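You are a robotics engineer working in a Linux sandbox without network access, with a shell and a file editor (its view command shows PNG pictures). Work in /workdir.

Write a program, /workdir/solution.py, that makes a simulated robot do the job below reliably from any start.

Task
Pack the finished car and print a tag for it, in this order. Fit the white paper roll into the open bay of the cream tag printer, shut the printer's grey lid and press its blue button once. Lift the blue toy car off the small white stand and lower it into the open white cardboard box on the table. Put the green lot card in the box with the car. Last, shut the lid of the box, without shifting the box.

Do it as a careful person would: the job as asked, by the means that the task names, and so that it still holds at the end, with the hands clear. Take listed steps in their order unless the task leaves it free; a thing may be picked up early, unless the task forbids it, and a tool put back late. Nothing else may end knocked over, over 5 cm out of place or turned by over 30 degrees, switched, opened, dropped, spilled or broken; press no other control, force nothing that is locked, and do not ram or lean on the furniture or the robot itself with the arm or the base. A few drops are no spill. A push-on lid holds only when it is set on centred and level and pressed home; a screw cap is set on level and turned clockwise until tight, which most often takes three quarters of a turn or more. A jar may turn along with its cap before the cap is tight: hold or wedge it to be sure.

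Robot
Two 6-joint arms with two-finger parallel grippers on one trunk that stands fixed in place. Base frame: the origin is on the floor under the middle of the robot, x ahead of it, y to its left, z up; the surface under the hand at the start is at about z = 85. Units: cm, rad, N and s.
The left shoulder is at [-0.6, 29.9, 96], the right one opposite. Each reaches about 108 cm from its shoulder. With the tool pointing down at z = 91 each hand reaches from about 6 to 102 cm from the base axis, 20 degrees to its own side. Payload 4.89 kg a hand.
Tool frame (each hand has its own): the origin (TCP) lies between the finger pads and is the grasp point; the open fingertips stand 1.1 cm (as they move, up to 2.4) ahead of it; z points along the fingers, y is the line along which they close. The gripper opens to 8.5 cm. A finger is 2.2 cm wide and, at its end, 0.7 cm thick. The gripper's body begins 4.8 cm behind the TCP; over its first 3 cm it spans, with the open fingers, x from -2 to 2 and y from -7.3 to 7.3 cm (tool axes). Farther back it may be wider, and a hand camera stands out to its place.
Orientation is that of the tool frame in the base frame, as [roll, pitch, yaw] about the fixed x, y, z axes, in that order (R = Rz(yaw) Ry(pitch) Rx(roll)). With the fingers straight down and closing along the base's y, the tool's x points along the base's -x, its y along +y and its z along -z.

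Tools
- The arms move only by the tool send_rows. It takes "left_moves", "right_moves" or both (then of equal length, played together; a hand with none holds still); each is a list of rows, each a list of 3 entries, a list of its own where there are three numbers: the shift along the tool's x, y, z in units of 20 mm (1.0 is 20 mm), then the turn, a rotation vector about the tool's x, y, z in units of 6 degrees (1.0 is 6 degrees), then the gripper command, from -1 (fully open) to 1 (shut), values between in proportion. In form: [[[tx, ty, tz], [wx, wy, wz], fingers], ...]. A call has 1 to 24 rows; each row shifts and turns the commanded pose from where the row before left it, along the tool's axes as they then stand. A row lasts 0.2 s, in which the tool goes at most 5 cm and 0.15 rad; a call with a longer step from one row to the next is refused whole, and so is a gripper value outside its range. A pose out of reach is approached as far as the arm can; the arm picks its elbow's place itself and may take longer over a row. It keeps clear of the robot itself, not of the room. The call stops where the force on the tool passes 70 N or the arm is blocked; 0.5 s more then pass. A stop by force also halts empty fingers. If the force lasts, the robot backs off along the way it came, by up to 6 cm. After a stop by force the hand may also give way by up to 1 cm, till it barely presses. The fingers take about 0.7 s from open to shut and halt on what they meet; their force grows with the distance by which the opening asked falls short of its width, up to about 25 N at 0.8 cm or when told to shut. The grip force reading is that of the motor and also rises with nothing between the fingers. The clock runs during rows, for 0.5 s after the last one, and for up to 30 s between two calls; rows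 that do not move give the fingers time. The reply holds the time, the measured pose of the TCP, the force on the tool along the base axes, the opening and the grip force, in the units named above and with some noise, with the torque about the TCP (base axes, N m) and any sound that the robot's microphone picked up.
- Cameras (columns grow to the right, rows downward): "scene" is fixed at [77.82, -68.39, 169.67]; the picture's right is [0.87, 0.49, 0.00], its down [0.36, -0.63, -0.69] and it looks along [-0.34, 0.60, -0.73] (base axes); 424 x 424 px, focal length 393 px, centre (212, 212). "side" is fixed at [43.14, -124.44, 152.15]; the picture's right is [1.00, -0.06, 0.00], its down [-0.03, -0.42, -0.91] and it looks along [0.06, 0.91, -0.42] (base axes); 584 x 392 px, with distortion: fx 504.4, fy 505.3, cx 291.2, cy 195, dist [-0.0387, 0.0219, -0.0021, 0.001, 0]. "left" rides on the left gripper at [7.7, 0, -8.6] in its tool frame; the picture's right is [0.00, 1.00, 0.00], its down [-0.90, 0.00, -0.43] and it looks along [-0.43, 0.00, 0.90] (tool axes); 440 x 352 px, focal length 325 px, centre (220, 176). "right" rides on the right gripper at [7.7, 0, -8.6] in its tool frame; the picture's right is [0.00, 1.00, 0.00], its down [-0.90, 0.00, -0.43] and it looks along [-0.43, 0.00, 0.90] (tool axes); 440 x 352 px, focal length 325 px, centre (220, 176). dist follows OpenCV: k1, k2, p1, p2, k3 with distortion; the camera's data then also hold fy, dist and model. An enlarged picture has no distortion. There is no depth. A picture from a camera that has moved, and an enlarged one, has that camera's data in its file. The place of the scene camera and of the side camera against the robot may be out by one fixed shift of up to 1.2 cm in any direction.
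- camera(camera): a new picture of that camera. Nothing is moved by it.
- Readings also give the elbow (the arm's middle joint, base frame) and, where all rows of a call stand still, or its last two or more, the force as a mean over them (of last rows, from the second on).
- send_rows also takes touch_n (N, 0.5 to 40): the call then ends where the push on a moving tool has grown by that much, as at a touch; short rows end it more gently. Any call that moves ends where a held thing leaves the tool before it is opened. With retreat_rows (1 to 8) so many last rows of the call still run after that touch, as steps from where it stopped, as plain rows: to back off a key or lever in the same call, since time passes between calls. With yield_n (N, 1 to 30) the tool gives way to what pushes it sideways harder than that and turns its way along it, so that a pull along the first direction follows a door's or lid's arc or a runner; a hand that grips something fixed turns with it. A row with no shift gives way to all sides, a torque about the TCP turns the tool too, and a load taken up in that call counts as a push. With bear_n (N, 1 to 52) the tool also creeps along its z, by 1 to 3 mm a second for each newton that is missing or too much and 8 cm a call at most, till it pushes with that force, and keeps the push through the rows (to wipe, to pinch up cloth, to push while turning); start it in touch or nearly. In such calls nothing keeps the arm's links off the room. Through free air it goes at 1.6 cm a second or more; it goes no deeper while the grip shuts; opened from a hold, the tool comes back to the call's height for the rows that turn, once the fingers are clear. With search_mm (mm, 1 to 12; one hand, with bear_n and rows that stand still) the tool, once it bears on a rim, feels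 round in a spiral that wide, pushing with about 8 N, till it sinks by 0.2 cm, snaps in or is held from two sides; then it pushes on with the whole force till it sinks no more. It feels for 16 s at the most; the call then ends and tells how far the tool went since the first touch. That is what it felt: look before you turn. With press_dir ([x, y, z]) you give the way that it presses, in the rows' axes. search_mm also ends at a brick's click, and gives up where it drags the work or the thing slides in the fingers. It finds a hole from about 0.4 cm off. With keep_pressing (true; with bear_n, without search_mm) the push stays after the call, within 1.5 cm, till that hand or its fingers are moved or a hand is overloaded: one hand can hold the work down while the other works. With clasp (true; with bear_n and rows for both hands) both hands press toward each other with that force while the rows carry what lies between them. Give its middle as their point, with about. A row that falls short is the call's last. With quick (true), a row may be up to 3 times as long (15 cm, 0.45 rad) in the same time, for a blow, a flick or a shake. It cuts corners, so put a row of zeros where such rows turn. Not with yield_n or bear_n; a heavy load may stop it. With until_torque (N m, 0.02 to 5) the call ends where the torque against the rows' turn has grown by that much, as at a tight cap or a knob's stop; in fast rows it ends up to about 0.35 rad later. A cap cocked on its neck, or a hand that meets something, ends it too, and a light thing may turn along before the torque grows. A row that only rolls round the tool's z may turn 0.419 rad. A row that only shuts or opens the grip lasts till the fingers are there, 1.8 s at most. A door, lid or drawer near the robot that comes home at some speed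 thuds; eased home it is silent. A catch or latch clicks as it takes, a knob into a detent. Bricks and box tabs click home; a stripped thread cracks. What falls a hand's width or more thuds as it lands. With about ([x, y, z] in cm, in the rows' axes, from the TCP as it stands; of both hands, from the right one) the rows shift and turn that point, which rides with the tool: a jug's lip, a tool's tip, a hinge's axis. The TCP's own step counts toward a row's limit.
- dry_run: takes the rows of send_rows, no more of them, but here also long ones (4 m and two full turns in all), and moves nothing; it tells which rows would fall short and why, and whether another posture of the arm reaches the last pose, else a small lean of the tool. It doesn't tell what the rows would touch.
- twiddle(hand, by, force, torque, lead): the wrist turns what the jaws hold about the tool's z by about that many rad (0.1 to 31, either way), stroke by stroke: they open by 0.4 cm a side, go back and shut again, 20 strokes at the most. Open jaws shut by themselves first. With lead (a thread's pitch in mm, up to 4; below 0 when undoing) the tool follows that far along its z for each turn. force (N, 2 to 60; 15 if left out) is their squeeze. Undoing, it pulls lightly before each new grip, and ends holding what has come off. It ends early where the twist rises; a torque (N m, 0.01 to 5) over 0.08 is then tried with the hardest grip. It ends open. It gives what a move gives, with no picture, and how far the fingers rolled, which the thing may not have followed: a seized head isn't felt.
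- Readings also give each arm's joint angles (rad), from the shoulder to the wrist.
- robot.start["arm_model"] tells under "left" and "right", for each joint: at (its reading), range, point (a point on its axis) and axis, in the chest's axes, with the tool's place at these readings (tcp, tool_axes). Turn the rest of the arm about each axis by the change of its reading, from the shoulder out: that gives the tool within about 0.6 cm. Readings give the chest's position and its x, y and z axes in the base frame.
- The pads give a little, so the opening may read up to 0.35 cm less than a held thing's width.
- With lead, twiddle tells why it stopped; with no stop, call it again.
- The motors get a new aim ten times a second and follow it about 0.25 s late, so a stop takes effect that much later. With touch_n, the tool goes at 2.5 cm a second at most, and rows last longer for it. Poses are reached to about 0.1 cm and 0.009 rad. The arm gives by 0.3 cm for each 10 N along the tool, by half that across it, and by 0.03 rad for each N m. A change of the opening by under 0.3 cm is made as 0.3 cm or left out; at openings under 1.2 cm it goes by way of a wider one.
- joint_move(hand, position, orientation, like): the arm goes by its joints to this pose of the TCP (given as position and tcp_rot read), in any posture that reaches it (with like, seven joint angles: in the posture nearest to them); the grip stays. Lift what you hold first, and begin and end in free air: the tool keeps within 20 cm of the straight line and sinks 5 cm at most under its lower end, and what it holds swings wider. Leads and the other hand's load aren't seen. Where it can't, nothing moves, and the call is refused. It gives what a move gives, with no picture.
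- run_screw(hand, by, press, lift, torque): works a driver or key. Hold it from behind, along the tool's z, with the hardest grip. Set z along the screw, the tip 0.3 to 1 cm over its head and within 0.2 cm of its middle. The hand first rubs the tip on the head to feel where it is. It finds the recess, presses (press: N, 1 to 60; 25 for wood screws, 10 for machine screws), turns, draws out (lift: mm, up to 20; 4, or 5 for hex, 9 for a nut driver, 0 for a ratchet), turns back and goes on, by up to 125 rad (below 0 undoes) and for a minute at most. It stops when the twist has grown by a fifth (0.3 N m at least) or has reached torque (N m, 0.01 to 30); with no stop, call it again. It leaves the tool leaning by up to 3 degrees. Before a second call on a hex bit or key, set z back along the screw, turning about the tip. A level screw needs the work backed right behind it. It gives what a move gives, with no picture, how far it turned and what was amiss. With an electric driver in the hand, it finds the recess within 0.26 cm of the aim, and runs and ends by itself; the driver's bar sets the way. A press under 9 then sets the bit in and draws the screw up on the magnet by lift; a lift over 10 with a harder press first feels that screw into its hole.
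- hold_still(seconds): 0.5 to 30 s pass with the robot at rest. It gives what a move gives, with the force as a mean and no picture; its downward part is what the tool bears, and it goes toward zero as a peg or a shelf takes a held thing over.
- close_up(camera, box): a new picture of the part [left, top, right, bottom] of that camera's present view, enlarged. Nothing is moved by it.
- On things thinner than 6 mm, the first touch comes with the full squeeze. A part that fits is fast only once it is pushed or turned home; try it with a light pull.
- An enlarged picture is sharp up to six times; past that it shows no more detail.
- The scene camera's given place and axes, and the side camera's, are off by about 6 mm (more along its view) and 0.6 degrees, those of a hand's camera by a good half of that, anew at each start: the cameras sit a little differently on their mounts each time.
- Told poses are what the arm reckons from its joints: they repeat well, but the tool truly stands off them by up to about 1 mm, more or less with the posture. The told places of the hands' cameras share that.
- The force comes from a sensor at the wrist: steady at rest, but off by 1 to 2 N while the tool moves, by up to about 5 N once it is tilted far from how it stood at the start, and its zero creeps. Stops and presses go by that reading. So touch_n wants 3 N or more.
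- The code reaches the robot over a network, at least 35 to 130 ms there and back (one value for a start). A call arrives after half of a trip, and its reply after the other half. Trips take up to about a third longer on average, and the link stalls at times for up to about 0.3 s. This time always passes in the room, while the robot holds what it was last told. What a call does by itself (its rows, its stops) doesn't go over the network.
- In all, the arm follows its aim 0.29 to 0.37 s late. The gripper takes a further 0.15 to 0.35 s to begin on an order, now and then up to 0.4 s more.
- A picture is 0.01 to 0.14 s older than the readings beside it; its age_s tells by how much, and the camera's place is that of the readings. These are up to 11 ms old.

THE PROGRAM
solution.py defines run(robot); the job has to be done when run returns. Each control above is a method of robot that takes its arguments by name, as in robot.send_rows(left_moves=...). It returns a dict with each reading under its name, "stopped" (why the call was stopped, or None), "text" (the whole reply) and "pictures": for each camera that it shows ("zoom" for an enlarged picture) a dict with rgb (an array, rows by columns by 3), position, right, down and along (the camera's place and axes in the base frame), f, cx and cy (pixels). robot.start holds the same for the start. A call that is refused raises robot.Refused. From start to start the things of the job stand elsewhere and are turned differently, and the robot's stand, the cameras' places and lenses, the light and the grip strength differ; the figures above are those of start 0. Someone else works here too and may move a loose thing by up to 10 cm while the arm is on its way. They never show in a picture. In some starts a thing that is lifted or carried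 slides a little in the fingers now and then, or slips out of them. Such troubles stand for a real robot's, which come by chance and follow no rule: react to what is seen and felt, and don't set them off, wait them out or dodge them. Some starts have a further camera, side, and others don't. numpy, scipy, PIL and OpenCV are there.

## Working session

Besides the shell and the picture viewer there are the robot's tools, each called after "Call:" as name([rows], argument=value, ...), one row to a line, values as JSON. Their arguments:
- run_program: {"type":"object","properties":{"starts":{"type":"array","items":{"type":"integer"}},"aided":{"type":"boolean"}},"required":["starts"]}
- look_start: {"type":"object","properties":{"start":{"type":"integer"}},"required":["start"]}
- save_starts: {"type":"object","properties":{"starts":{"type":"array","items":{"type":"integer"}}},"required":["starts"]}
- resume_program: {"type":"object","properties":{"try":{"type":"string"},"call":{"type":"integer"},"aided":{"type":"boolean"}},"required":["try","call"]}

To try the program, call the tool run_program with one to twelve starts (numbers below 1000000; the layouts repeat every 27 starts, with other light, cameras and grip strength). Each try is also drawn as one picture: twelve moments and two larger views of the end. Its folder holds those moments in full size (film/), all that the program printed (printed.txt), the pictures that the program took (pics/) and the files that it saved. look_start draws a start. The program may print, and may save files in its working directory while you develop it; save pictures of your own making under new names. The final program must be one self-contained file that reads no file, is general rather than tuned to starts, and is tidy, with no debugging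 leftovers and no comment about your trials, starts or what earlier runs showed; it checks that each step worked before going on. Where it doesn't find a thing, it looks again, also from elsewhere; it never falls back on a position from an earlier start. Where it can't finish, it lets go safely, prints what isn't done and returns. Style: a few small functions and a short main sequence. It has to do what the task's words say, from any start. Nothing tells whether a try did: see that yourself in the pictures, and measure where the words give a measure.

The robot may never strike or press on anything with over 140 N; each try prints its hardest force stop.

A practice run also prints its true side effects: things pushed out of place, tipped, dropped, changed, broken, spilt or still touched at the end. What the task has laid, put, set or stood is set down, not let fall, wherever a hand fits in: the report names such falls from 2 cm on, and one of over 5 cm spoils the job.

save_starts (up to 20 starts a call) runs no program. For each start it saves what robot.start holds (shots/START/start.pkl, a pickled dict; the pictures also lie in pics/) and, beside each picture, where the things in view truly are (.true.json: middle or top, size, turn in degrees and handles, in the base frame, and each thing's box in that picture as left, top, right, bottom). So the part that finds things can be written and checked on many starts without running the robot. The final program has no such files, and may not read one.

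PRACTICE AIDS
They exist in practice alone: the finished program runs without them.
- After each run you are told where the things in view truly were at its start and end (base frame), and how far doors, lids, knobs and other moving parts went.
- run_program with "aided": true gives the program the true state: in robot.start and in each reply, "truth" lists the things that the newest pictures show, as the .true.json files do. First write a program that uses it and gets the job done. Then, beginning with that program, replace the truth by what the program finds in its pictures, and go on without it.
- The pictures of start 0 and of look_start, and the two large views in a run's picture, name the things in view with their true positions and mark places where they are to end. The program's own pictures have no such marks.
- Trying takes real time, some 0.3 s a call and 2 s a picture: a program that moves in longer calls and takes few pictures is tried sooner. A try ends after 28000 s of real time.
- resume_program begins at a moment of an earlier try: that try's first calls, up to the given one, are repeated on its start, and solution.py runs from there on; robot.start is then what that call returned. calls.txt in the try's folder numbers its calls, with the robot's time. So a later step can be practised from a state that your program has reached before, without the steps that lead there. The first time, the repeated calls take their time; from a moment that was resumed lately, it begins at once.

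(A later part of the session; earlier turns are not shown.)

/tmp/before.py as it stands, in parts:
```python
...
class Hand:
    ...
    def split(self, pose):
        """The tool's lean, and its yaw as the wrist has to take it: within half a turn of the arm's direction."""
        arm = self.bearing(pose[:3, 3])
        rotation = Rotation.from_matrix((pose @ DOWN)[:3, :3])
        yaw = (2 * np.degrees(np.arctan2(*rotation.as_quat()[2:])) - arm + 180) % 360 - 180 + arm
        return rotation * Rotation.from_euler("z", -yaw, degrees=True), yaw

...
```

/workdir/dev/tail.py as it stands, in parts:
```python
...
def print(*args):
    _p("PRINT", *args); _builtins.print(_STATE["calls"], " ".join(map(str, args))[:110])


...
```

Call:
run_program(starts=[1001,1003,1005,1007,1009,1011,1013,1015,1017,1019,1021,1023])

```text
start 1001: the program ran to its end; ended at 378 s after 181 calls; force stops 0; side effects: none; picture: runs/047_start1001/film.png
truly, at the start (base frame, cm): tag roll middle [45.8, -23.6, 88.0], turned -66.0 degrees; printer lid middle [94.1, -30.5, 98.4], turned to 80.0 degrees (shut 0.0, open 105.0); print button middle [82.5, -33.9, 93.5], slid to -0.0 (shut 0.0, open 0.3); toy car middle [63.7, 29.2, 91.5], turned -35.0 degrees; toy box middle [41.8, -1.9, 89.3], turned 177.0 degrees; lot card middle [44.0, -42.0, 91.7], turned -90.0 degrees; box lid middle [41.5, -8.5, 99.8], turned to 100.0 degrees (shut 0.0, open 150.0); bonnet screw middle [61.8, 26.5, 92.3], turned -35.0 degrees; front right wheel middle [57.9, 27.3, 89.7], turned to 0.0 degrees (shut 0.0, open 360.0); car roof middle [64.7, 30.6, 94.1], turned -35.0 degrees; tape measure middle [44.0, -42.0, 88.3], turned -90.0 degrees; front left wheel middle [63.9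, 23.1, 89.7], turned to 0.0 degrees (shut 0.0, open 360.0); roof screw middle [65.1, 31.2, 94.2], turned -35.0 degrees; car roof middle [61.0, 11.5, 85.3], turned -80.0 degrees; cordless screwdriver middle [68.5, -16.5, 97.5], turned -90.0 degrees; start button middle [66.9, 1.5, 88.7], slid to -0.0 (shut 0.0, open 0.3)
truly, at the end (base frame, cm): tag roll middle [89.1, -30.5, 89.3], turned 0.0 degrees; printer lid middle [90.1, -30.5, 93.9], turned to -0.0 degrees (shut 0.0, open 105.0); print button middle [82.5, -33.9, 93.5], slid to -0.0 (shut 0.0, open 0.3); toy car middle [41.4, -1.3, 88.9], turned -92.0 degrees; toy box middle [41.8, -1.8, 89.3], turned 177.0 degrees; lot card middle [41.5, -5.6, 89.0], turned -2.0 degrees; box lid middle [41.8, -1.2, 93.6], turned to -0.0 degrees (shut 0.0, open 150.0); tape measure middle [44.0, -42.0, 88.3], turned -90.0 degrees; bench scale tare button middle [59.9, -59.0, 86.9], slid to -0.0 (shut 0.0, open 0.2); bench scale middle [68.5, -53.5, 85.9], turned -90.0 degrees
truly, parts that move: printer lid turns from 0 (shut) to 105 (open) degrees: 80 at the start, -0 to 80 on the way, -0 at the end; print button slides from 0 (shut) to 3 (open) mm: -0 at the start, -0 to 2.3 on the way, -0 at the end; box lid turns from 0 (shut) to 150 (open) degrees: 100 at the start, -0 to 100.3 on the way, -0 at the end; front right wheel turns from 0 (shut) to 360 (open) degrees: 0 at the start, -0.1 to 10.5 on the way, 10.5 at the end; front left wheel turns from 0 (shut) to 360 (open) degrees: 0 at the start, -0.1 to 0 on the way, 0 at the end; start button slides from 0 (shut) to 3 (open) mm: -0 at the start, -0 to -0 on the way, -0 at the end; rear right wheel turns from 0 (shut) to 360 (open) degrees: 0 at the start, 0 to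 0.4 on the way, 0.4 at the end; rear left wheel turns from 0 (shut) to 360 (open) degrees: 0 at the start, -0.1 to 0 on the way, 0 at the end
All done.

start 1003: the program ran to its end; ended at 384 s after 184 calls; force stops 0; side effects: none; picture: runs/047_start1003/film.png
truly, at the start (base frame, cm): tag roll middle [46.9, -21.1, 88.0], turned 140.0 degrees; printer lid middle [89.1, -25.5, 98.4], turned to 80.0 degrees (shut 0.0, open 105.0); print button middle [77.5, -28.9, 93.5], slid to -0.0 (shut 0.0, open 0.3); toy car middle [58.7, 34.2, 91.5], turned -35.0 degrees; toy box middle [48.0, 3.7, 89.3], turned 171.0 degrees; lot card middle [38.9, -37.0, 91.7], turned -90.0 degrees; box lid middle [46.9, -2.8, 99.8], turned to 100.0 degrees (shut 0.0, open 150.0); direction switch middle [61.5, -11.5, 103.9], slid to -0.5 (shut -0.5, open 0.5); cordless screwdriver middle [63.5, -11.5, 97.5], turned -90.0 degrees; spare wheel middle [55.7, -25.3, 86.0], turned -47.0 degrees; spare wheel middle [55.8, -21.5, 86.0], turned -82.0 degrees; parts tray middle [57.5, -24.5, 86.8], turned -88.0 degrees; spare wheel middle [59.1, -27.2, 86.0], turned -71.0 degrees; tape measure middle [39.0, -37.0, 88.3], turned -90.0 degrees; spare wheel middle [59.3, -23.1, 86.0], turned -58.0 degrees; spare screw middle [53.0, -10.6, 85.8], turned -130.0 degrees
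truly, at the end (base frame, cm): tag roll middle [84.2, -25.6, 89.2], turned -180.0 degrees; printer lid middle [85.1, -25.5, 93.9], turned to -0.0 degrees (shut 0.0, open 105.0); print button middle [77.5, -28.9, 93.5], slid to -0.0 (shut 0.0, open 0.3); toy car middle [47.9, 4.3, 88.9], turned -99.0 degrees; toy box middle [48.0, 3.9, 89.3], turned 171.0 degrees; lot card middle [47.5, 0.1, 88.9], turned -9.0 degrees; box lid middle [48.1, 4.4, 93.6], turned to -0.0 degrees (shut 0.0, open 150.0); tape measure middle [39.0, -37.0, 88.3], turned -90.0 degrees; bench scale tare button middle [54.9, -54.0, 86.9], slid to -0.0 (shut 0.0, open 0.2); bench scale middle [63.5, -48.5, 85.9], turned -90.0 degrees
truly, parts that move: printer lid turns from 0 (shut) to 105 (open) degrees: 80 at the start, -0 to 80 on the way, -0 at the end; print button slides from 0 (shut) to 3 (open) mm: -0 at the start, -0 to 2.4 on the way, -0 at the end; box lid turns from 0 (shut) to 150 (open) degrees: 100 at the start, -0 to 101.2 on the way, -0 at the end; direction switch slides from -5 (shut) to 5 (open) mm: -5 at the start, -5 to -5 on the way, -5 at the end; rear left wheel turns from 0 (shut) to 360 (open) degrees: 0 at the start, 0 to 0.6 on the way, 0.5 at the end; front left wheel turns from 0 (shut) to 360 (open) degrees: 0 at the start, 0 to 0.6 on the way, 0.5 at the end; bench scale tare button slides from 0 (shut) to 2 (open) mm: -0 at the start, -0 to -0 on the way, -0 at the end; lamp switch turns from -12 (shut) to 12 (open) degrees: -12 at the start, -12 to -12 on the way, -12 at the end
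All done.

start 1005: the program ran to its end; ended at 450 s after 216 calls; force stops 0; side effects: none; picture: runs/047_start1005/film.png
truly, at the start (base frame, cm): tag roll middle [50.1, -13.1, 88.0], turned 118.0 degrees; printer lid middle [94.1, -20.5, 98.4], turned to 80.0 degrees (shut 0.0, open 105.0); print button middle [82.5, -23.9, 93.5], slid to -0.0 (shut 0.0, open 0.3); toy car middle [63.7, 39.2, 91.5], turned -35.0 degrees; toy box middle [43.6, 7.7, 89.3], turned 110.0 degrees; lot card middle [43.9, -32.0, 91.7], turned -90.0 degrees; box lid middle [37.4, 5.4, 99.8], turned to 100.0 degrees (shut 0.0, open 150.0); tape measure middle [44.0, -32.0, 88.3], turned -90.0 degrees; cordless screwdriver middle [68.5, -6.5, 97.5], turned -90.0 degrees; spare wheel middle [60.7, -20.3, 86.0], turned -47.0 degrees; parts tray middle [62.5, -19.5, 86.8], turned -88.0 degrees; spare wheel middle [60.8, -16.5, 86.0], turned -82.0 degrees; spare wheel middle [64.1, -22.2, 86.0], turned -71.0 degrees; spare wheel middle [64.3, -18.1, 86.0], turned -58.0 degrees; spare screw middle [58.0, -5.6, 85.8], turned -130.0 degrees; parts tray middle [58.2, -5.0, 86.2], turned -92.0 degrees
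truly, at the end (base frame, cm): tag roll middle [89.4, -20.1, 89.2], turned 180.0 degrees; printer lid middle [90.1, -20.5, 93.9], turned to -0.0 degrees (shut 0.0, open 105.0); print button middle [82.5, -23.9, 93.5], slid to -0.0 (shut 0.0, open 0.3); toy car middle [44.4, 8.2, 88.9], turned -159.0 degrees; toy box middle [43.9, 7.8, 89.3], turned 111.0 degrees; lot card middle [40.6, 6.4, 88.9], turned 111.0 degrees; box lid middle [44.5, 8.0, 93.6], turned to -0.0 degrees (shut 0.0, open 150.0); tape measure middle [44.0, -32.0, 88.3], turned -90.0 degrees; bench scale tare button middle [59.9, -49.0, 86.9], slid to -0.0 (shut 0.0, open 0.2)
truly, parts that move: printer lid turns from 0 (shut) to 105 (open) degrees: 80 at the start, -0 to 80 on the way, -0 at the end; print button slides from 0 (shut) to 3 (open) mm: -0 at the start, -0 to 2.6 on the way, -0 at the end; box lid turns from 0 (shut) to 150 (open) degrees: 100 at the start, -0 to 100.6 on the way, -0 at the end; front left wheel turns from 0 (shut) to 360 (open) degrees: 0 at the start, -0.6 to 0.9 on the way, -0.6 at the end; rear left wheel turns from 0 (shut) to 360 (open) degrees: 0 at the start, -0.7 to 0.7 on the way, -0.7 at the end; direction switch slides from -5 (shut) to 5 (open) mm: -5 at the start, -5 to -5 on the way, -5 at the end; bench scale tare button slides from 0 (shut) to 2 (open) mm: -0 at the start, -0 to -0 on the way, -0 at the end; lamp switch turns from -12 (shut) to 12 (open) degrees: -12 at the start, -12 to -12 on the way, -12 at the end
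All done.

start 1007: the program ran to its end; ended at 405 s after 188 calls; force stops 0; side effects: none; picture: runs/047_start1007/film.png
truly, at the start (base frame, cm): tag roll middle [38.3, -10.6, 88.0], turned -14.0 degrees; printer lid middle [89.1, -25.5, 98.4], turned to 80.0 degrees (shut 0.0, open 105.0); print button middle [77.5, -28.9, 93.5], slid to -0.0 (shut 0.0, open 0.3); toy car middle [58.7, 34.2, 91.5], turned -35.0 degrees; toy box middle [34.4, 14.5, 89.3], turned -89.0 degrees; lot card middle [38.9, -37.0, 91.7], turned -90.0 degrees; box lid middle [41.0, 14.6, 99.8], turned to 100.0 degrees (shut 0.0, open 150.0); direction switch middle [61.5, -11.5, 103.9], slid to -0.5 (shut -0.5, open 0.5); cordless screwdriver middle [63.5, -11.5, 97.5], turned -90.0 degrees; spare wheel middle [55.7, -25.3, 86.0], turned -47.0 degrees; tape measure middle [39.0, -37.0, 88.3], turned -90.0 degrees; parts tray middle [57.5, -24.5, 86.8], turned -88.0 degrees; spare wheel middle [55.8, -21.5, 86.0], turned -82.0 degrees; spare wheel middle [59.1, -27.2, 86.0], turned -71.0 degrees; spare wheel middle [59.3, -23.1, 86.0], turned -58.0 degrees; spare screw middle [53.0, -10.6, 85.8], turned -130.0 degrees
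truly, at the end (base frame, cm): tag roll middle [84.0, -25.5, 89.3], turned 0.0 degrees; printer lid middle [85.1, -25.5, 93.9], turned to -0.0 degrees (shut 0.0, open 105.0); print button middle [77.5, -28.9, 93.5], slid to -0.0 (shut 0.0, open 0.3); toy car middle [33.7, 14.7, 88.9], turned 179.0 degrees; toy box middle [34.2, 14.5, 89.3], turned -90.0 degrees; lot card middle [38.0, 14.4, 88.9], turned 90.0 degrees; box lid middle [33.6, 14.5, 93.6], turned to -0.0 degrees (shut 0.0, open 150.0); tape measure middle [39.0, -37.0, 88.3], turned -90.0 degrees; bench scale tare button middle [54.9, -54.0, 86.9], slid to -0.0 (shut 0.0, open 0.2); bench scale middle [63.5, -48.5, 85.9], turned -90.0 degrees
truly, parts that move: printer lid turns from 0 (shut) to 105 (open) degrees: 80 at the start, -0 to 80 on the way, -0 at the end; print button slides from 0 (shut) to 3 (open) mm: -0 at the start, -0 to 2.4 on the way, -0 at the end; box lid turns from 0 (shut) to 150 (open) degrees: 100 at the start, -0 to 101.2 on the way, -0 at the end; direction switch slides from -5 (shut) to 5 (open) mm: -5 at the start, -5 to -5 on the way, -5 at the end; rear left wheel turns from 0 (shut) to 360 (open) degrees: 0 at the start, 0 to 0.3 on the way, -0 at the end; front left wheel turns from 0 (shut) to 360 (open) degrees: 0 at the start, 0 to 15.4 on the way, 15.1 at the end; bench scale tare button slides from 0 (shut) to 2 (open) mm: -0 at the start, -0 to -0 on the way, -0 at the end; lamp switch turns from -12 (shut) to 12 (open) degrees: -12 at the start, -12 to -12 on the way, -12 at the end
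Trouble: the roll slipped out of the fingers
All done.

start 1009: the program ran to its end; ended at 397 s after 183 calls; force stops 0; side effects: none; picture: runs/047_start1009/film.png
truly, at the start (base frame, cm): tag roll middle [41.0, -30.2, 88.0], turned -112.0 degrees; printer lid middle [94.1, -30.5, 98.4], turned to 80.0 degrees (shut 0.0, open 105.0); print button middle [82.5, -33.9, 93.5], slid to -0.0 (shut 0.0, open 0.3); toy car middle [63.7, 29.2, 91.5], turned -35.0 degrees; toy box middle [41.4, 2.6, 89.3], turned 1.0 degrees; lot card middle [44.0, -42.0, 91.7], turned -90.0 degrees; box lid middle [41.3, 9.2, 99.8], turned to 100.0 degrees (shut 0.0, open 150.0); direction switch middle [66.6, -16.5, 103.9], slid to -0.5 (shut -0.5, open 0.5); tape measure middle [44.0, -42.0, 88.3], turned -90.0 degrees; spare wheel middle [60.7, -30.3, 86.0], turned -47.0 degrees; cordless screwdriver middle [68.5, -16.5, 97.5], turned -90.0 degrees; spare wheel middle [64.1, -32.2, 86.0], turned -71.0 degrees; parts tray middle [62.5, -29.5, 86.8], turned -88.0 degrees; bench scale tare button middle [59.9, -59.0, 86.9], slid to -0.0 (shut 0.0, open 0.2); spare wheel middle [64.3, -28.1, 86.0], turned -58.0 degrees; spare wheel middle [60.8, -26.5, 86.0], turned -82.0 degrees
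truly, at the end (base frame, cm): tag roll middle [89.1, -30.7, 89.2], turned 180.0 degrees; printer lid middle [90.1, -30.5, 93.9], turned to -0.0 degrees (shut 0.0, open 105.0); print button middle [82.5, -33.9, 93.5], slid to -0.0 (shut 0.0, open 0.3); toy car middle [41.4, 1.7, 88.9], turned -90.0 degrees; toy box middle [41.4, 2.3, 89.3], turned 0.0 degrees; lot card middle [41.3, 6.0, 88.9], turned 0.0 degrees; box lid middle [41.4, 1.8, 93.6], turned to -0.0 degrees (shut 0.0, open 150.0); tape measure middle [44.0, -42.0, 88.3], turned -90.0 degrees; bench scale tare button middle [59.9, -59.0, 86.9], slid to -0.0 (shut 0.0, open 0.2); bench scale middle [68.5, -53.5, 85.9], turned -90.0 degrees; car roof middle [48.2, 86.1, 93.3], turned -90.0 degrees
truly, parts that move: printer lid turns from 0 (shut) to 105 (open) degrees: 80 at the start, -0 to 80 on the way, -0 at the end; print button slides from 0 (shut) to 3 (open) mm: -0 at the start, -0 to 2.4 on the way, -0 at the end; box lid turns from 0 (shut) to 150 (open) degrees: 100 at the start, -0 to 100.6 on the way, -0 at the end; direction switch slides from -5 (shut) to 5 (open) mm: -5 at the start, -5 to -5 on the way, -5 at the end; bench scale tare button slides from 0 (shut) to 2 (open) mm: -0 at the start, -0 to -0 on the way, -0 at the end; lamp switch turns from -12 (shut) to 12 (open) degrees: -12 at the start, -12 to -12 on the way, -12 at the end; front left wheel turns from 0 (shut) to 360 (open) degrees: 0 at the start, 0 to 6.1 on the way, 6 at the end; start button slides from 0 (shut) to 3 (open) mm: -0 at the start, -0 to -0 on the way, -0 at the end
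All done.

start 1011: the program ran to its end; ended at 380 s after 185 calls; force stops 0; side effects: none; picture: runs/047_start1011/film.png
truly, at the start (base frame, cm): tag roll middle [46.4, -25.5, 88.0], turned -102.0 degrees; printer lid middle [94.1, -30.5, 98.4], turned to 80.0 degrees (shut 0.0, open 105.0); print button middle [82.5, -33.9, 93.5], slid to -0.0 (shut 0.0, open 0.3); toy car middle [63.7, 29.2, 91.5], turned -35.0 degrees; toy box middle [43.0, 2.2, 89.3], turned -65.0 degrees; lot card middle [44.0, -42.0, 91.7], turned -90.0 degrees; box lid middle [49.0, 5.0, 99.8], turned to 100.0 degrees (shut 0.0, open 150.0); direction switch middle [66.6, -16.5, 103.9], slid to -0.5 (shut -0.5, open 0.5); bonnet screw middle [61.8, 26.5, 92.3], turned -35.0 degrees; car roof middle [61.0, 11.5, 85.3], turned -80.0 degrees; front right wheel middle [57.9, 27.3, 89.7], turned to 0.0 degrees (shut 0.0, open 360.0); front left wheel middle [63.9, 23.1, 89.7], turned to 0.0 degrees (shut 0.0, open 360.0); start button middle [66.9, 1.5, 88.7], slid to -0.0 (shut 0.0, open 0.3); car roof middle [64.7, 30.6, 94.1], turned -35.0 degrees; roof screw middle [65.1, 31.2, 94.2], turned -35.0 degrees; stop button middle [66.9, -4.5, 88.7], slid to -0.0 (shut 0.0, open 0.3)
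truly, at the end (base frame, cm): tag roll middle [89.1, -30.4, 89.3], turned 1.0 degrees; printer lid middle [90.1, -30.5, 93.9], turned to -0.0 degrees (shut 0.0, open 105.0); print button middle [82.5, -33.9, 93.5], slid to -0.0 (shut 0.0, open 0.3); toy car middle [42.4, 1.9, 88.9], turned -155.0 degrees; toy box middle [42.8, 2.1, 89.3], turned -65.0 degrees; lot card middle [46.3, 3.5, 89.0], turned 115.0 degrees; box lid middle [42.3, 1.9, 93.6], turned to -0.0 degrees (shut 0.0, open 150.0); tape measure middle [44.0, -42.0, 88.3], turned -90.0 degrees; bench scale tare button middle [59.9, -59.0, 86.9], slid to -0.0 (shut 0.0, open 0.2); bench scale middle [68.5, -53.5, 85.9], turned -90.0 degrees; car roof middle [48.2, 86.1, 93.3], turned -90.0 degrees
truly, parts that move: printer lid turns from 0 (shut) to 105 (open) degrees: 80 at the start, -0 to 80 on the way, -0 at the end; print button slides from 0 (shut) to 3 (open) mm: -0 at the start, -0 to 2.4 on the way, -0 at the end; box lid turns from 0 (shut) to 150 (open) degrees: 100 at the start, -0 to 100.7 on the way, -0 at the end; direction switch slides from -5 (shut) to 5 (open) mm: -5 at the start, -5 to -5 on the way, -5 at the end; front right wheel turns from 0 (shut) to 360 (open) degrees: 0 at the start, -0.1 to 0.1 on the way, 0.1 at the end; front left wheel turns from 0 (shut) to 360 (open) degrees: 0 at the start, -1.8 to 0 on the way, -1.7 at the end; start button slides from 0 (shut) to 3 (open) mm: -0 at the start, -0 to -0 on the way, -0 at the end; stop button slides from 0 (shut) to 3 (open) mm: -0 at the start, -0 to -0 on the way, -0 at the end
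All done.

start 1013: the program ran to its end; ended at 373 s after 187 calls; force stops 0; side effects: none; picture: runs/047_start1013/film.png
truly, at the start (base frame, cm): tag roll middle [43.4, -4.2, 88.0], turned 14.0 degrees; printer lid middle [89.1, -20.5, 98.4], turned to 80.0 degrees (shut 0.0, open 105.0); print button middle [77.5, -23.9, 93.5], slid to -0.0 (shut 0.0, open 0.3); toy car middle [58.7, 39.2, 91.5], turned -35.0 degrees; toy box middle [36.5, 18.6, 89.3], turned -94.0 degrees; lot card middle [39.0, -32.0, 91.7], turned -90.0 degrees; box lid middle [43.1, 18.2, 99.8], turned to 100.0 degrees (shut 0.0, open 150.0); bonnet screw middle [56.8, 36.5, 92.3], turned -35.0 degrees; car roof middle [59.7, 40.6, 94.1], turned -35.0 degrees; roof screw middle [60.1, 41.2, 94.2], turned -35.0 degrees; front right wheel middle [52.9, 37.3, 89.7], turned to 0.0 degrees (shut 0.0, open 360.0); cordless screwdriver middle [63.5, -6.5, 97.5], turned -90.0 degrees; tape measure middle [39.0, -32.0, 88.3], turned -90.0 degrees; car roof middle [56.0, 21.5, 85.3], turned -80.0 degrees; spare wheel middle [55.7, -20.3, 86.0], turned -47.0 degrees; spare wheel middle [59.1, -22.2, 86.0], turned -71.0 degrees
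truly, at the end (base frame, cm): tag roll middle [84.1, -20.5, 89.2], turned 1.0 degrees; printer lid middle [85.1, -20.5, 93.9], turned to -0.0 degrees (shut 0.0, open 105.0); toy car middle [35.7, 18.5, 88.9], turned 175.0 degrees; toy box middle [36.3, 18.6, 89.3], turned -94.0 degrees; lot card middle [39.9, 18.1, 88.9], turned 85.0 degrees; box lid middle [35.7, 18.6, 93.6], turned to -0.0 degrees (shut 0.0, open 150.0); bench scale tare button middle [54.9, -49.0, 86.9], slid to -0.0 (shut 0.0, open 0.2); tape measure middle [39.0, -32.0, 88.3], turned -90.0 degrees; bench scale middle [63.5, -43.5, 85.9], turned -90.0 degrees
truly, parts that move: printer lid turns from 0 (shut) to 105 (open) degrees: 80 at the start, -0 to 80 on the way, -0 at the end; print button slides from 0 (shut) to 3 (open) mm: -0 at the start, -0 to 2.5 on the way, -0 at the end; box lid turns from 0 (shut) to 150 (open) degrees: 100 at the start, -0 to 101.1 on the way, -0 at the end; front right wheel turns from 0 (shut) to 360 (open) degrees: 0 at the start, -0.2 to 0 on the way, -0.2 at the end; bench scale tare button slides from 0 (shut) to 2 (open) mm: -0 at the start, -0 to -0 on the way, -0 at the end; rear right wheel turns from 0 (shut) to 360 (open) degrees: 0 at the start, -0.3 to 0 on the way, -0.3 at the end; rear left wheel turns from 0 (shut) to 360 (open) degrees: 0 at the start, -3.5 to 0 on the way, -3.5 at the end; front left wheel turns from 0 (shut) to 360 (open) degrees: 0 at the start, -0.1 to 4 on the way, 4 at the end
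All done.

start 1015: the program ran to its end; ended at 391 s after 182 calls; force stops 0; side effects: none; picture: runs/047_start1015/film.png
truly, at the start (base frame, cm): tag roll middle [45.6, -26.8, 88.0], turned 129.0 degrees; printer roll bay top [84.4, -25.5, 86.4], turned -90.0 degrees; printer lid middle [89.1, -25.5, 98.4], turned to 80.0 degrees (shut 0.0, open 105.0); print button middle [77.5, -28.9, 93.5], slid to -0.0 (shut 0.0, open 0.3); toy car middle [58.7, 34.2, 91.5], turned -35.0 degrees; toy box middle [38.9, 12.9, 89.3], turned -117.0 degrees; lot card middle [39.0, -37.0, 91.7], turned -90.0 degrees; box lid middle [44.8, 9.9, 99.8], turned to 100.0 degrees (shut 0.0, open 150.0); direction switch middle [61.6, -11.5, 103.9], slid to -0.5 (shut -0.5, open 0.5); bonnet screw middle [56.8, 31.5, 92.3], turned -35.0 degrees; start button middle [61.9, 6.5, 88.7], slid to -0.0 (shut 0.0, open 0.3); car roof middle [56.0, 16.5, 85.3], turned -80.0 degrees; front left wheel middle [58.9, 28.1, 89.7], turned to 0.0 degrees (shut 0.0, open 360.0); front right wheel middle [52.9, 32.3, 89.7], turned to 0.0 degrees (shut 0.0, open 360.0); car roof middle [59.7, 35.6, 94.1], turned -35.0 degrees; cordless screwdriver middle [63.5, -11.5, 97.5], turned -90.0 degrees
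truly, at the end (base frame, cm): tag roll middle [84.2, -25.5, 89.3], turned 180.0 degrees; printer lid middle [85.1, -25.5, 93.9], turned to -0.0 degrees (shut 0.0, open 105.0); print button middle [77.5, -28.9, 93.5], slid to -0.0 (shut 0.0, open 0.3); toy car middle [37.9, 13.1, 88.9], turned 154.0 degrees; toy box middle [38.6, 13.1, 89.3], turned -116.0 degrees; lot card middle [41.8, 11.5, 88.9], turned 64.0 degrees; box lid middle [38.1, 13.4, 93.6], turned to -0.0 degrees (shut 0.0, open 150.0); tape measure middle [39.0, -37.0, 88.3], turned -90.0 degrees; bench scale tare button middle [54.9, -54.0, 86.9], slid to -0.0 (shut 0.0, open 0.2); bench scale middle [63.5, -48.5, 85.9], turned -90.0 degrees
truly, parts that move: printer lid turns from 0 (shut) to 105 (open) degrees: 80 at the start, -0 to 80 on the way, -0 at the end; print button slides from 0 (shut) to 3 (open) mm: -0 at the start, -0 to 2.5 on the way, -0 at the end; box lid turns from 0 (shut) to 150 (open) degrees: 100 at the start, -0 to 100.7 on the way, -0 at the end; direction switch slides from -5 (shut) to 5 (open) mm: -5 at the start, -5 to -5 on the way, -5 at the end; start button slides from 0 (shut) to 3 (open) mm: -0 at the start, -0 to -0 on the way, -0 at the end; front left wheel turns from 0 (shut) to 360 (open) degrees: 0 at the start, 0 to 0.6 on the way, 0.2 at the end; front right wheel turns from 0 (shut) to 360 (open) degrees: 0 at the start, -1 to 0 on the way, -1 at the end; rear left wheel turns from 0 (shut) to 360 (open) degrees: 0 at the start, -9.7 to 0 on the way, -9.7 at the end
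All done.

start 1017: the program ran to its end; ended at 390 s after 186 calls; force stops 0; side effects: none; picture: runs/047_start1017/film.png
truly, at the start (base frame, cm): tag roll middle [38.7, -23.2, 88.0], turned -170.0 degrees; printer roll bay top [89.4, -25.5, 86.4], turned -90.0 degrees; printer lid middle [94.1, -25.5, 98.4], turned to 80.0 degrees (shut 0.0, open 105.0); print button middle [82.5, -28.9, 93.5], slid to -0.0 (shut 0.0, open 0.3); toy car middle [63.7, 34.2, 91.5], turned -35.0 degrees; toy box middle [43.5, 4.1, 89.3], turned 106.0 degrees; lot card middle [44.0, -37.0, 91.7], turned -90.0 degrees; box lid middle [37.2, 2.3, 99.8], turned to 100.0 degrees (shut 0.0, open 150.0); direction switch middle [66.6, -11.5, 103.9], slid to -0.5 (shut -0.5, open 0.5); tape measure middle [44.0, -37.0, 88.3], turned -90.0 degrees; cordless screwdriver middle [68.5, -11.5, 97.5], turned -90.0 degrees; start button middle [66.9, 6.5, 88.7], slid to -0.0 (shut 0.0, open 0.3); car roof middle [61.0, 16.5, 85.3], turned -80.0 degrees; bonnet screw middle [61.8, 31.5, 92.3], turned -35.0 degrees; spare wheel middle [60.7, -25.3, 86.0], turned -47.0 degrees; stop button middle [66.9, 0.5, 88.7], slid to -0.0 (shut 0.0, open 0.3)
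truly, at the end (base frame, cm): tag roll middle [89.7, -25.6, 89.2], turned -180.0 degrees; printer lid middle [90.1, -25.5, 93.9], turned to -0.0 degrees (shut 0.0, open 105.0); print button middle [82.5, -28.9, 93.5], slid to -0.0 (shut 0.0, open 0.3); toy car middle [44.0, 4.2, 88.9], turned -164.0 degrees; toy box middle [43.7, 4.1, 89.3], turned 106.0 degrees; lot card middle [40.0, 2.9, 88.9], turned 106.0 degrees; box lid middle [44.2, 4.3, 93.6], turned to -0.0 degrees (shut 0.0, open 150.0); tape measure middle [44.0, -37.0, 88.3], turned -90.0 degrees; bench scale tare button middle [59.9, -54.0, 86.9], slid to -0.0 (shut 0.0, open 0.2); bench scale middle [68.5, -48.5, 85.9], turned -90.0 degrees
truly, parts that move: printer lid turns from 0 (shut) to 105 (open) degrees: 80 at the start, -0 to 80 on the way, -0 at the end; print button slides from 0 (shut) to 3 (open) mm: -0 at the start, -0 to 2.4 on the way, -0 at the end; box lid turns from 0 (shut) to 150 (open) degrees: 100 at the start, -0 to 100.5 on the way, -0 at the end; direction switch slides from -5 (shut) to 5 (open) mm: -5 at the start, -5 to -5 on the way, -5 at the end; start button slides from 0 (shut) to 3 (open) mm: -0 at the start, -0 to -0 on the way, -0 at the end; stop button slides from 0 (shut) to 3 (open) mm: -0 at the start, -0 to -0 on the way, -0 at the end; front left wheel turns from 0 (shut) to 360 (open) degrees: 0 at the start, 0 to 0.3 on the way, 0.3 at the end; bench scale tare button slides from 0 (shut) to 2 (open) mm: -0 at the start, -0 to -0 on the way, -0 at the end
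All done.

start 1019: the program ran to its end; ended at 392 s after 186 calls; force stops 0; side effects: none; picture: runs/047_start1019/film.png
truly, at the start (base frame, cm): tag roll middle [47.7, -19.6, 88.0], turned 33.0 degrees; printer roll bay top [84.4, -20.5, 86.4], turned -90.0 degrees; printer lid middle [89.1, -20.5, 98.4], turned to 80.0 degrees (shut 0.0, open 105.0); print button middle [77.5, -23.9, 93.5], slid to -0.0 (shut 0.0, open 0.3); toy car middle [58.7, 39.2, 91.5], turned -35.0 degrees; toy box middle [41.3, 14.9, 89.3], turned 87.0 degrees; lot card middle [39.0, -32.0, 91.7], turned -90.0 degrees; box lid middle [34.7, 15.3, 99.8], turned to 100.0 degrees (shut 0.0, open 150.0); direction switch middle [61.6, -6.5, 103.9], slid to -0.5 (shut -0.5, open 0.5); start button middle [61.9, 11.5, 88.7], slid to -0.0 (shut 0.0, open 0.3); cordless screwdriver middle [63.5, -6.5, 97.5], turned -90.0 degrees; stop button middle [61.9, 5.5, 88.7], slid to -0.0 (shut 0.0, open 0.3); tape measure middle [39.0, -32.0, 88.3], turned -90.0 degrees; bonnet screw middle [56.8, 36.5, 92.3], turned -35.0 degrees; car roof middle [56.0, 21.5, 85.3], turned -80.0 degrees; spare wheel middle [55.7, -20.3, 86.0], turned -47.0 degrees
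truly, at the end (base frame, cm): tag roll middle [84.3, -20.5, 89.2], turned -3.0 degrees; printer lid middle [85.1, -20.5, 93.9], turned to -0.0 degrees (shut 0.0, open 105.0); print button middle [77.5, -23.9, 93.5], slid to -0.0 (shut 0.0, open 0.3); toy car middle [41.8, 14.9, 88.9], turned 177.0 degrees; toy box middle [41.5, 14.9, 89.3], turned 87.0 degrees; lot card middle [37.6, 15.1, 88.9], turned 87.0 degrees; box lid middle [42.0, 14.8, 93.6], turned to -0.0 degrees (shut 0.0, open 150.0); bench scale tare button middle [54.9, -49.0, 86.9], slid to -0.0 (shut 0.0, open 0.2); tape measure middle [39.0, -32.0, 88.3], turned -90.0 degrees; bench scale middle [63.5, -43.5, 85.9], turned -90.0 degrees
truly, parts that move: printer lid turns from 0 (shut) to 105 (open) degrees: 80 at the start, -0 to 80 on the way, -0 at the end; print button slides from 0 (shut) to 3 (open) mm: -0 at the start, -0 to 3 on the way, -0 at the end; box lid turns from 0 (shut) to 150 (open) degrees: 100 at the start, -0 to 100.4 on the way, -0 at the end; direction switch slides from -5 (shut) to 5 (open) mm: -5 at the start, -5 to -5 on the way, -5 at the end; start button slides from 0 (shut) to 3 (open) mm: -0 at the start, -0 to -0 on the way, -0 at the end; stop button slides from 0 (shut) to 3 (open) mm: -0 at the start, -0 to -0 on the way, -0 at the end; rear left wheel turns from 0 (shut) to 360 (open) degrees: 0 at the start, 0 to 0.1 on the way, 0.1 at the end; front left wheel turns from 0 (shut) to 360 (open) degrees: 0 at the start, 0 to 0.1 on the way, 0.1 at the end
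All done.

start 1021: the program ran to its end; ended at 362 s after 180 calls; force stops 0; side effects: none; picture: runs/047_start1021/film.png
truly, at the start (base frame, cm): tag roll middle [35.9, -18.5, 88.0], turned 50.0 degrees; printer lid middle [89.1, -30.5, 98.4], turned to 80.0 degrees (shut 0.0, open 105.0); print button middle [77.5, -33.9, 93.5], slid to -0.0 (shut 0.0, open 0.3); toy car middle [58.7, 29.2, 91.5], turned -35.0 degrees; toy box middle [38.1, 2.2, 89.3], turned 10.0 degrees; lot card middle [39.0, -42.0, 91.7], turned -90.0 degrees; box lid middle [36.9, 8.7, 99.8], turned to 100.0 degrees (shut 0.0, open 150.0); cordless screwdriver middle [63.5, -16.5, 97.5], turned -90.0 degrees; bonnet screw middle [56.8, 26.5, 92.3], turned -35.0 degrees; car roof middle [59.7, 30.6, 94.1], turned -35.0 degrees; front left wheel middle [58.9, 23.1, 89.7], turned to 0.0 degrees (shut 0.0, open 360.0); front right wheel middle [52.9, 27.3, 89.7], turned to 0.0 degrees (shut 0.0, open 360.0); roof screw middle [60.1, 31.2, 94.2], turned -35.0 degrees; car roof middle [56.0, 11.5, 85.3], turned -80.0 degrees; tape measure middle [39.0, -42.0, 88.3], turned -90.0 degrees; start button middle [61.9, 1.5, 88.7], slid to -0.0 (shut 0.0, open 0.3)
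truly, at the end (base frame, cm): tag roll middle [84.0, -30.6, 89.3], turned 0.0 degrees; printer lid middle [85.1, -30.5, 93.9], turned to -0.0 degrees (shut 0.0, open 105.0); print button middle [77.5, -33.9, 93.5], slid to -0.0 (shut 0.0, open 0.3); toy car middle [38.4, 1.8, 88.9], turned -81.0 degrees; toy box middle [38.1, 2.1, 89.3], turned 10.0 degrees; lot card middle [37.3, 5.9, 88.9], turned 10.0 degrees; box lid middle [38.2, 1.6, 93.6], turned to -0.0 degrees (shut 0.0, open 150.0); tape measure middle [39.0, -42.0, 88.3], turned -90.0 degrees; bench scale tare button middle [54.9, -59.0, 86.9], slid to -0.0 (shut 0.0, open 0.2); bench scale middle [63.5, -53.5, 85.9], turned -90.0 degrees; spare wheel middle [55.7, -30.3, 86.0], turned -47.0 degrees; spare wheel middle [59.1, -32.2, 86.0], turned -71.0 degrees; car roof middle [43.2, 86.1, 93.3], turned -90.0 degrees; rear left wheel middle [47.2, 82.4, 89.4], turned to 0.1 degrees (shut 0.0, open 360.0)
truly, parts that move: printer lid turns from 0 (shut) to 105 (open) degrees: 80 at the start, -0 to 80 on the way, -0 at the end; print button slides from 0 (shut) to 3 (open) mm: -0 at the start, -0 to 2.3 on the way, -0 at the end; box lid turns from 0 (shut) to 150 (open) degrees: 100 at the start, -0 to 100.3 on the way, -0 at the end; front left wheel turns from 0 (shut) to 360 (open) degrees: 0 at the start, 0 to 13.7 on the way, 13.7 at the end; front right wheel turns from 0 (shut) to 360 (open) degrees: 0 at the start, 0 to 0.5 on the way, 0.5 at the end; start button slides from 0 (shut) to 3 (open) mm: -0 at the start, -0 to -0 on the way, -0 at the end; direction switch slides from -5 (shut) to 5 (open) mm: -5 at the start, -5 to -5 on the way, -5 at the end; rear left wheel turns from 0 (shut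) to 360 (open) degrees: 0 at the start, 0 to 0 on the way, 0 at the end
All done.

start 1023: the program ran to its end; ended at 388 s after 191 calls; force stops 0; side effects: none; picture: runs/047_start1023/film.png
truly, at the start (base frame, cm): tag roll middle [39.4, -13.5, 88.0], turned 17.0 degrees; printer lid middle [89.1, -30.5, 98.4], turned to 80.0 degrees (shut 0.0, open 105.0); print button middle [77.5, -33.9, 93.5], slid to -0.0 (shut 0.0, open 0.3); toy car middle [58.7, 29.2, 91.5], turned -35.0 degrees; toy box middle [35.5, 2.8, 89.3], turned 71.0 degrees; lot card middle [38.9, -42.0, 91.7], turned -90.0 degrees; box lid middle [29.3, 5.0, 99.8], turned to 100.0 degrees (shut 0.0, open 150.0); direction switch middle [61.5, -16.5, 103.9], slid to -0.5 (shut -0.5, open 0.5); cordless screwdriver middle [63.5, -16.5, 97.5], turned -90.0 degrees; bonnet screw middle [56.8, 26.5, 92.3], turned -35.0 degrees; start button middle [61.9, 1.5, 88.7], slid to -0.0 (shut 0.0, open 0.3); spare wheel middle [55.7, -30.3, 86.0], turned -47.0 degrees; spare wheel middle [55.8, -26.5, 86.0], turned -82.0 degrees; car roof middle [56.0, 11.4, 85.3], turned -80.0 degrees; parts tray middle [57.5, -29.5, 86.8], turned -88.0 degrees; front left wheel middle [58.9, 23.1, 89.7], turned to 0.0 degrees (shut 0.0, open 360.0)
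truly, at the end (base frame, cm): tag roll middle [84.5, -30.5, 89.2], turned 0.0 degrees; printer lid middle [85.1, -30.5, 93.9], turned to -0.0 degrees (shut 0.0, open 105.0); print button middle [77.5, -33.9, 93.5], slid to -0.0 (shut 0.0, open 0.3); toy car middle [36.1, 2.7, 88.9], turned 162.0 degrees; toy box middle [35.7, 2.7, 89.3], turned 71.0 degrees; lot card middle [32.0, 3.7, 88.9], turned 72.0 degrees; box lid middle [36.2, 2.5, 93.6], turned to -0.0 degrees (shut 0.0, open 150.0); tape measure middle [39.0, -42.0, 88.3], turned -90.0 degrees; bench scale tare button middle [54.9, -59.0, 86.9], slid to -0.0 (shut 0.0, open 0.2); bench scale middle [63.5, -53.5, 85.9], turned -90.0 degrees; spare wheel middle [55.7, -30.3, 86.0], turned -47.0 degrees; direction switch middle [61.5, -16.5, 103.9], slid to -0.5 (shut -0.5, open 0.5); car roof middle [43.2, 86.1, 93.3], turned -90.0 degrees; spare wheel middle [59.1, -32.2, 86.0], turned -71.0 degrees; rear left wheel middle [47.2, 82.4, 89.4], turned to 0.1 degrees (shut 0.0, open 360.0)
truly, parts that move: printer lid turns from 0 (shut) to 105 (open) degrees: 80 at the start, -0 to 80 on the way, -0 at the end; print button slides from 0 (shut) to 3 (open) mm: -0 at the start, -0 to 2.3 on the way, -0 at the end; box lid turns from 0 (shut) to 150 (open) degrees: 100 at the start, -0 to 100.7 on the way, -0 at the end; direction switch slides from -5 (shut) to 5 (open) mm: -5 at the start, -5 to -5 on the way, -5 at the end; start button slides from 0 (shut) to 3 (open) mm: -0 at the start, -0 to -0 on the way, -0 at the end; front left wheel turns from 0 (shut) to 360 (open) degrees: 0 at the start, 0 to 1.2 on the way, 1.2 at the end; rear left wheel turns from 0 (shut) to 360 (open) degrees: 0 at the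 start, 0 to 0.9 on the way, 0.1 at the end; rear left wheel turns from 0 (shut) to 360 (open) degrees: 0 at the start, 0 to 0 on the way, 0 at the end
All done.
```

```bash
cd /workdir && ls runs/047_start1007 runs/047_start1007/film | head -40; ls runs/047_start1007/pics | head -8; cat dev/mont.py
```

```text
runs/047_start1007:
calls.txt
film
film.png
pics
printed.txt
solution.py

runs/047_start1007/film:
00_0s.png
01_19s.png
02_50s.png
03_68s.png
04_99s.png
05_120s.png
06_150s.png
07_185s.png
08_238s.png
09_287s.png
10_365s.png
11_405s.png
000_left.json
000_left.png
000_right.json
000_right.png
000_scene.json
000_scene.png
000_side.json
000_side.png
import sys,cv2,numpy as np
def mont(files,cols,out,scale=1.0,labels=None):
    ims=[cv2.imread(f) if isinstance(f,str) else f for f in files]
    ims=[cv2.resize(i,None,fx=scale,fy=scale,interpolation=cv2.INTER_AREA if scale<1 else cv2.INTER_CUBIC) for i in ims]
    h=max(i.shape[0] for i in ims);w=max(i.shape[1] for i in ims)
    rows=(len(ims)+cols-1)//cols
    M=np.zeros((rows*h,cols*w,3),np.uint8)
    for k,i in enumerate(ims):
        i=i.copy()
        if labels: cv2.putText(i,str(labels[k]),(4,16),0,0.55,(0,0,255),2)
        M[k//cols*h:k//cols*h+i.shape[0],k%cols*w:k%cols*w+i.shape[1]]=i
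    cv2.imwrite(out,M)
```

View /workdir/runs/047_start1007/film.png

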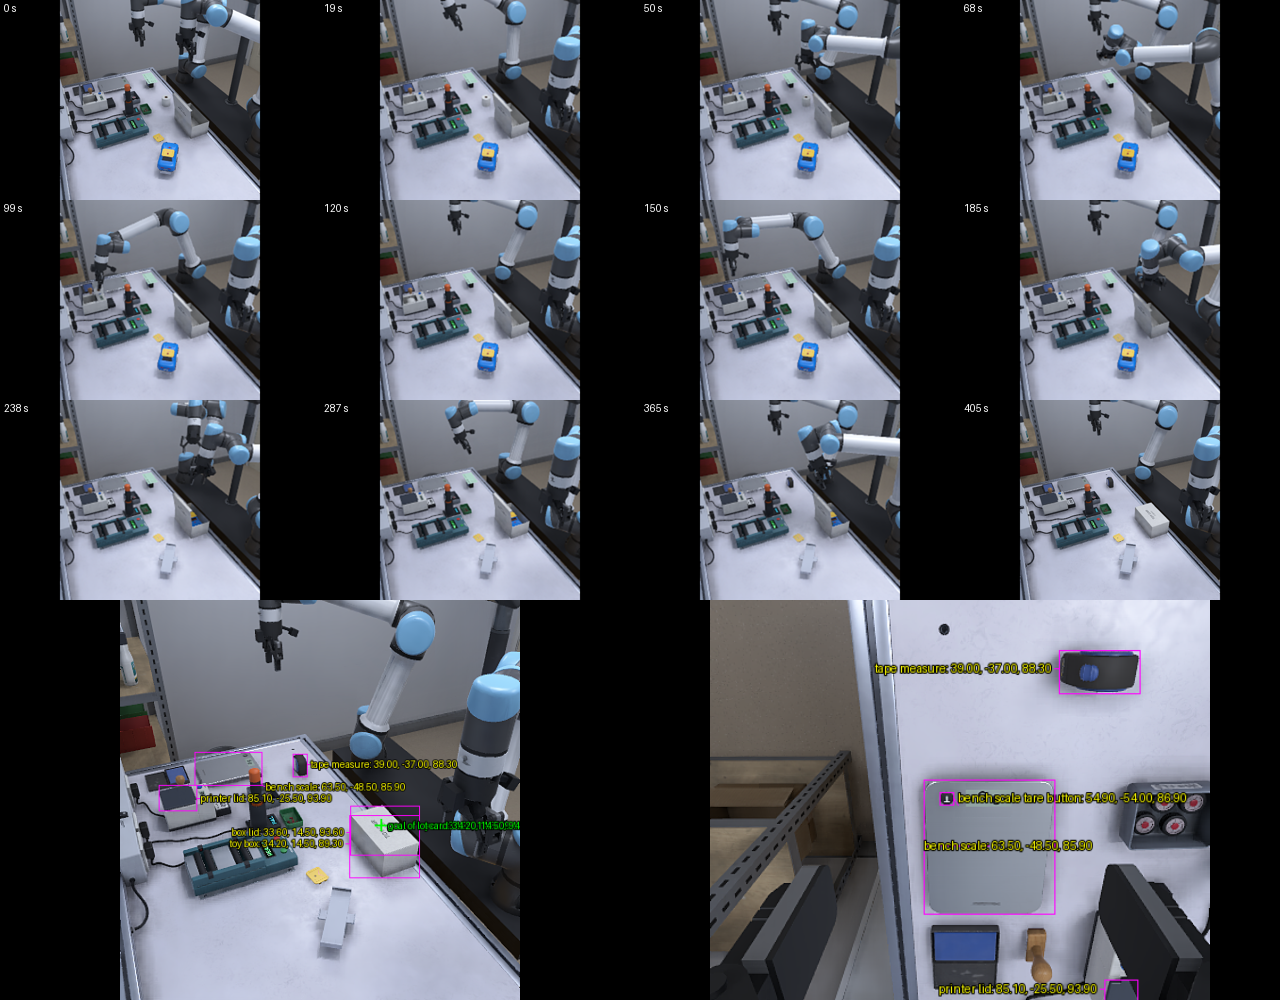

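```bash
cd /workdir && sed -n 28,72p runs/047_start1007/calls.txt | tr '\n' ';'; echo; sed -n 28,62p runs/047_start1013/calls.txt | tr '\n' ';'; echo; ls runs/047_start1007/pics | grep png | tr '\n' ' '; cat runs/047_start1007/printed.txt
```

```text
28 49.7 s send_rows;29 50.7 s send_rows;30 50.8 s camera;31 53.0 s send_rows;32 53.1 s camera;33 57.4 s send_rows;34 59.6 s send_rows;35 61.1 s send_rows;36 62.9 s dry_run;37 68.5 s send_rows;38 71.6 s send_rows;39 75.0 s send_rows;40 75.1 s camera;41 75.2 s camera;42 77.3 s send_rows;43 81.0 s send_rows;44 83.0 s send_rows;45 84.3 s send_rows;46 85.9 s send_rows;47 91.5 s send_rows;48 93.4 s send_rows;49 94.6 s send_rows;50 98.8 s send_rows;51 101.1 s send_rows;52 104.7 s send_rows;53 106.0 s send_rows;54 108.2 s send_rows;55 113.6 s send_rows;56 115.5 s send_rows;57 117.1 s send_rows;58 118.0 s send_rows;59 119.6 s send_rows;60 120.5 s send_rows;61 125.2 s send_rows;62 125.3 s camera;63 127.5 s send_rows;64 129.7 s send_rows;65 134.4 s send_rows;66 139.4 s send_rows;67 141.6 s send_rows;68 142.9 s send_rows;69 145.1 s send_rows;70 147.8 s send_rows;71 147.9 s camera;72 150.1 s send_rows;
28 48.4 s send_rows;29 48.4 s camera;30 50.5 s send_rows;31 50.6 s camera;32 54.5 s send_rows;33 56.5 s send_rows;34 57.9 s send_rows;35 59.6 s dry_run;36 65.1 s send_rows;37 68.5 s send_rows;38 71.7 s send_rows;39 71.8 s camera;40 71.9 s camera;41 73.8 s send_rows;42 77.3 s send_rows;43 79.3 s send_rows;44 80.7 s send_rows;45 82.2 s send_rows;46 87.6 s send_rows;47 89.5 s send_rows;48 90.5 s send_rows;49 94.6 s send_rows;50 96.8 s send_rows;51 100.5 s send_rows;52 101.5 s send_rows;53 102.7 s send_rows;54 104.8 s send_rows;55 106.3 s send_rows;56 107.8 s send_rows;57 107.8 s camera;58 109.8 s send_rows;59 111.8 s send_rows;60 116.4 s send_rows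;61 121.3 s send_rows;62 123.3 s send_rows;
000_left.png 000_right.png 000_scene.png 000_side.png 001_left.png 002_right.png 005_left.png 009_left.png 012_left.png 017_right.png 021_right.png 024_right.png 029_right.png 037_left.png 039_left.png 051_left.png 052_right.png 079_right.png 091_right.png 100_right.png 106_left.png 111_left.png 114_left.png 116_left.png 128_right.png 129_left.png 130_right.png 133_right.png 136_right.png 147_left.png 153_left.png 158_left.png 163_right.png 167_right.png 171_right.png 185_left.png 186_right.png 187_left.png 190_left.png 192_left.png 205_left.png 218_left.png Trouble: the roll slipped out of the fingers
All done.
```

```bash
cd /workdir && cat > solution.py <<'P'
def run(robot):
    s = robot.start
    print(s.get("stopped"), s["right_position"], s["right_gripper_width"], s["right_contact_force"], [l for l in s["text"].split("\n") if "heard" in l])
    t = s.get("truth") or []
    print([x for x in (t if isinstance(t, list) else t["things"]) if x["name"] == "tag roll"])
P
```

```text
(no output)
```

Call:
resume_program(try="047_start1007", call=52, aided=true)

```text
start 1007: the program ran to its end; ended at 105 s after 0 calls; force stops 0; side effects: none; picture: runs/048_start1007/film.png
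truly, at the start (base frame, cm): tag roll middle [38.3, -10.6, 88.0], turned -14.0 degrees; printer lid middle [89.1, -25.5, 98.4], turned to 80.0 degrees (shut 0.0, open 105.0); print button middle [77.5, -28.9, 93.5], slid to -0.0 (shut 0.0, open 0.3); toy car middle [58.7, 34.2, 91.5], turned -35.0 degrees; toy box middle [34.4, 14.5, 89.3], turned -89.0 degrees; lot card middle [38.9, -37.0, 91.7], turned -90.0 degrees; box lid middle [41.0, 14.6, 99.8], turned to 100.0 degrees (shut 0.0, open 150.0); direction switch middle [61.5, -11.5, 103.9], slid to -0.5 (shut -0.5, open 0.5); cordless screwdriver middle [63.5, -11.5, 97.5], turned -90.0 degrees; spare wheel middle [55.7, -25.3, 86.0], turned -47.0 degrees; tape measure middle [39.0, -37.0, 88.3], turned -90.0 degrees; parts tray middle [57.5, -24.5, 86.8], turned -88.0 degrees; spare wheel middle [55.8, -21.5, 86.0], turned -82.0 degrees; spare wheel middle [59.1, -27.2, 86.0], turned -71.0 degrees; spare wheel middle [59.3, -23.1, 86.0], turned -58.0 degrees; spare screw middle [53.0, -10.6, 85.8], turned -130.0 degrees
truly, at the end (base frame, cm): tag roll middle [84.0, -25.5, 89.3], turned 0.0 degrees; printer lid middle [89.1, -25.5, 98.4], turned to 80.0 degrees (shut 0.0, open 105.0); print button middle [77.5, -28.9, 93.5], slid to -0.0 (shut 0.0, open 0.3); toy car middle [58.7, 34.2, 91.5], turned -35.0 degrees; toy box middle [34.4, 14.5, 89.3], turned -89.0 degrees; lot card middle [38.9, -37.0, 91.7], turned -90.0 degrees; box lid middle [41.0, 14.6, 99.8], turned to 100.0 degrees (shut 0.0, open 150.0); tag printer middle [79.8, -25.5, 89.2], turned -90.0 degrees; charging dock cord middle [83.3, -14.2, 85.5]; charging dock plug middle [97.8, -17.2, 90.8], turned -90.0 degrees; rubber stamp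 middle [82.0, -40.0, 88.9], turned 0.0 degrees; tag printer cord middle [93.9, -35.0, 85.7]; lamp switch middle [101.9, -20.0, 96.0], turned to -12.0 degrees (shut -12.0, open 12.0); tag printer plug middle [97.8, -40.0, 90.8], turned -90.0 degrees; roller tester plug middle [97.8, -7.2, 90.8], turned -90.0 degrees; roller tester cord middle [92.8, -5.4, 85.8]
truly, parts that move: printer lid turns from 0 (shut) to 105 (open) degrees: 80 at the start, 80 to 80 on the way, 80 at the end; print button slides from 0 (shut) to 3 (open) mm: -0 at the start, -0 to -0 on the way, -0 at the end; box lid turns from 0 (shut) to 150 (open) degrees: 100 at the start, 100 to 100 on the way, 100 at the end; direction switch slides from -5 (shut) to 5 (open) mm: -5 at the start, -5 to -5 on the way, -5 at the end; rear right wheel turns from 0 (shut) to 360 (open) degrees: 0 at the start, 0 to 0 on the way, 0 at the end; front right wheel turns from 0 (shut) to 360 (open) degrees: 0 at the start, 0 to 0 on the way, 0 at the end; rear left wheel turns from 0 (shut) to 360 (open) degrees: 0 at the start, 0 to 0 on the way, 0 at the end; front left wheel turns from 0 (shut) to 360 (open) degrees: 0 at the start, 0 to 0 on the way, 0 at the end
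stopped in row 14 (right hand): the held thing left the tool; the commanded pose is now the measured one [83.83, -25.54, 95.21] 0.0 [-0.4, 0.5, -0.2] []
[{'name': 'tag roll', 'centre': [84.0, -25.5, 89.3], 'size': [5.8, 5.8, 6.0], 'yaw': 0.0, 'tilt': 90, 'foot_top_z': [85.5, 93.1]}]
```

```bash
cd /workdir && cp old/final047.py solution.py && md5sum solution.py
```

```text
476eac4d3605814a5cf18b41ef244ae9  solution.py
```

```bash
cd /workdir && cat > solution.py <<'P'
def run(robot):
    s = robot.start
    print(s.get("stopped"), s["right_position"], s["right_gripper_width"], s["right_grip_force"])
P
```

```text
(no output)
```

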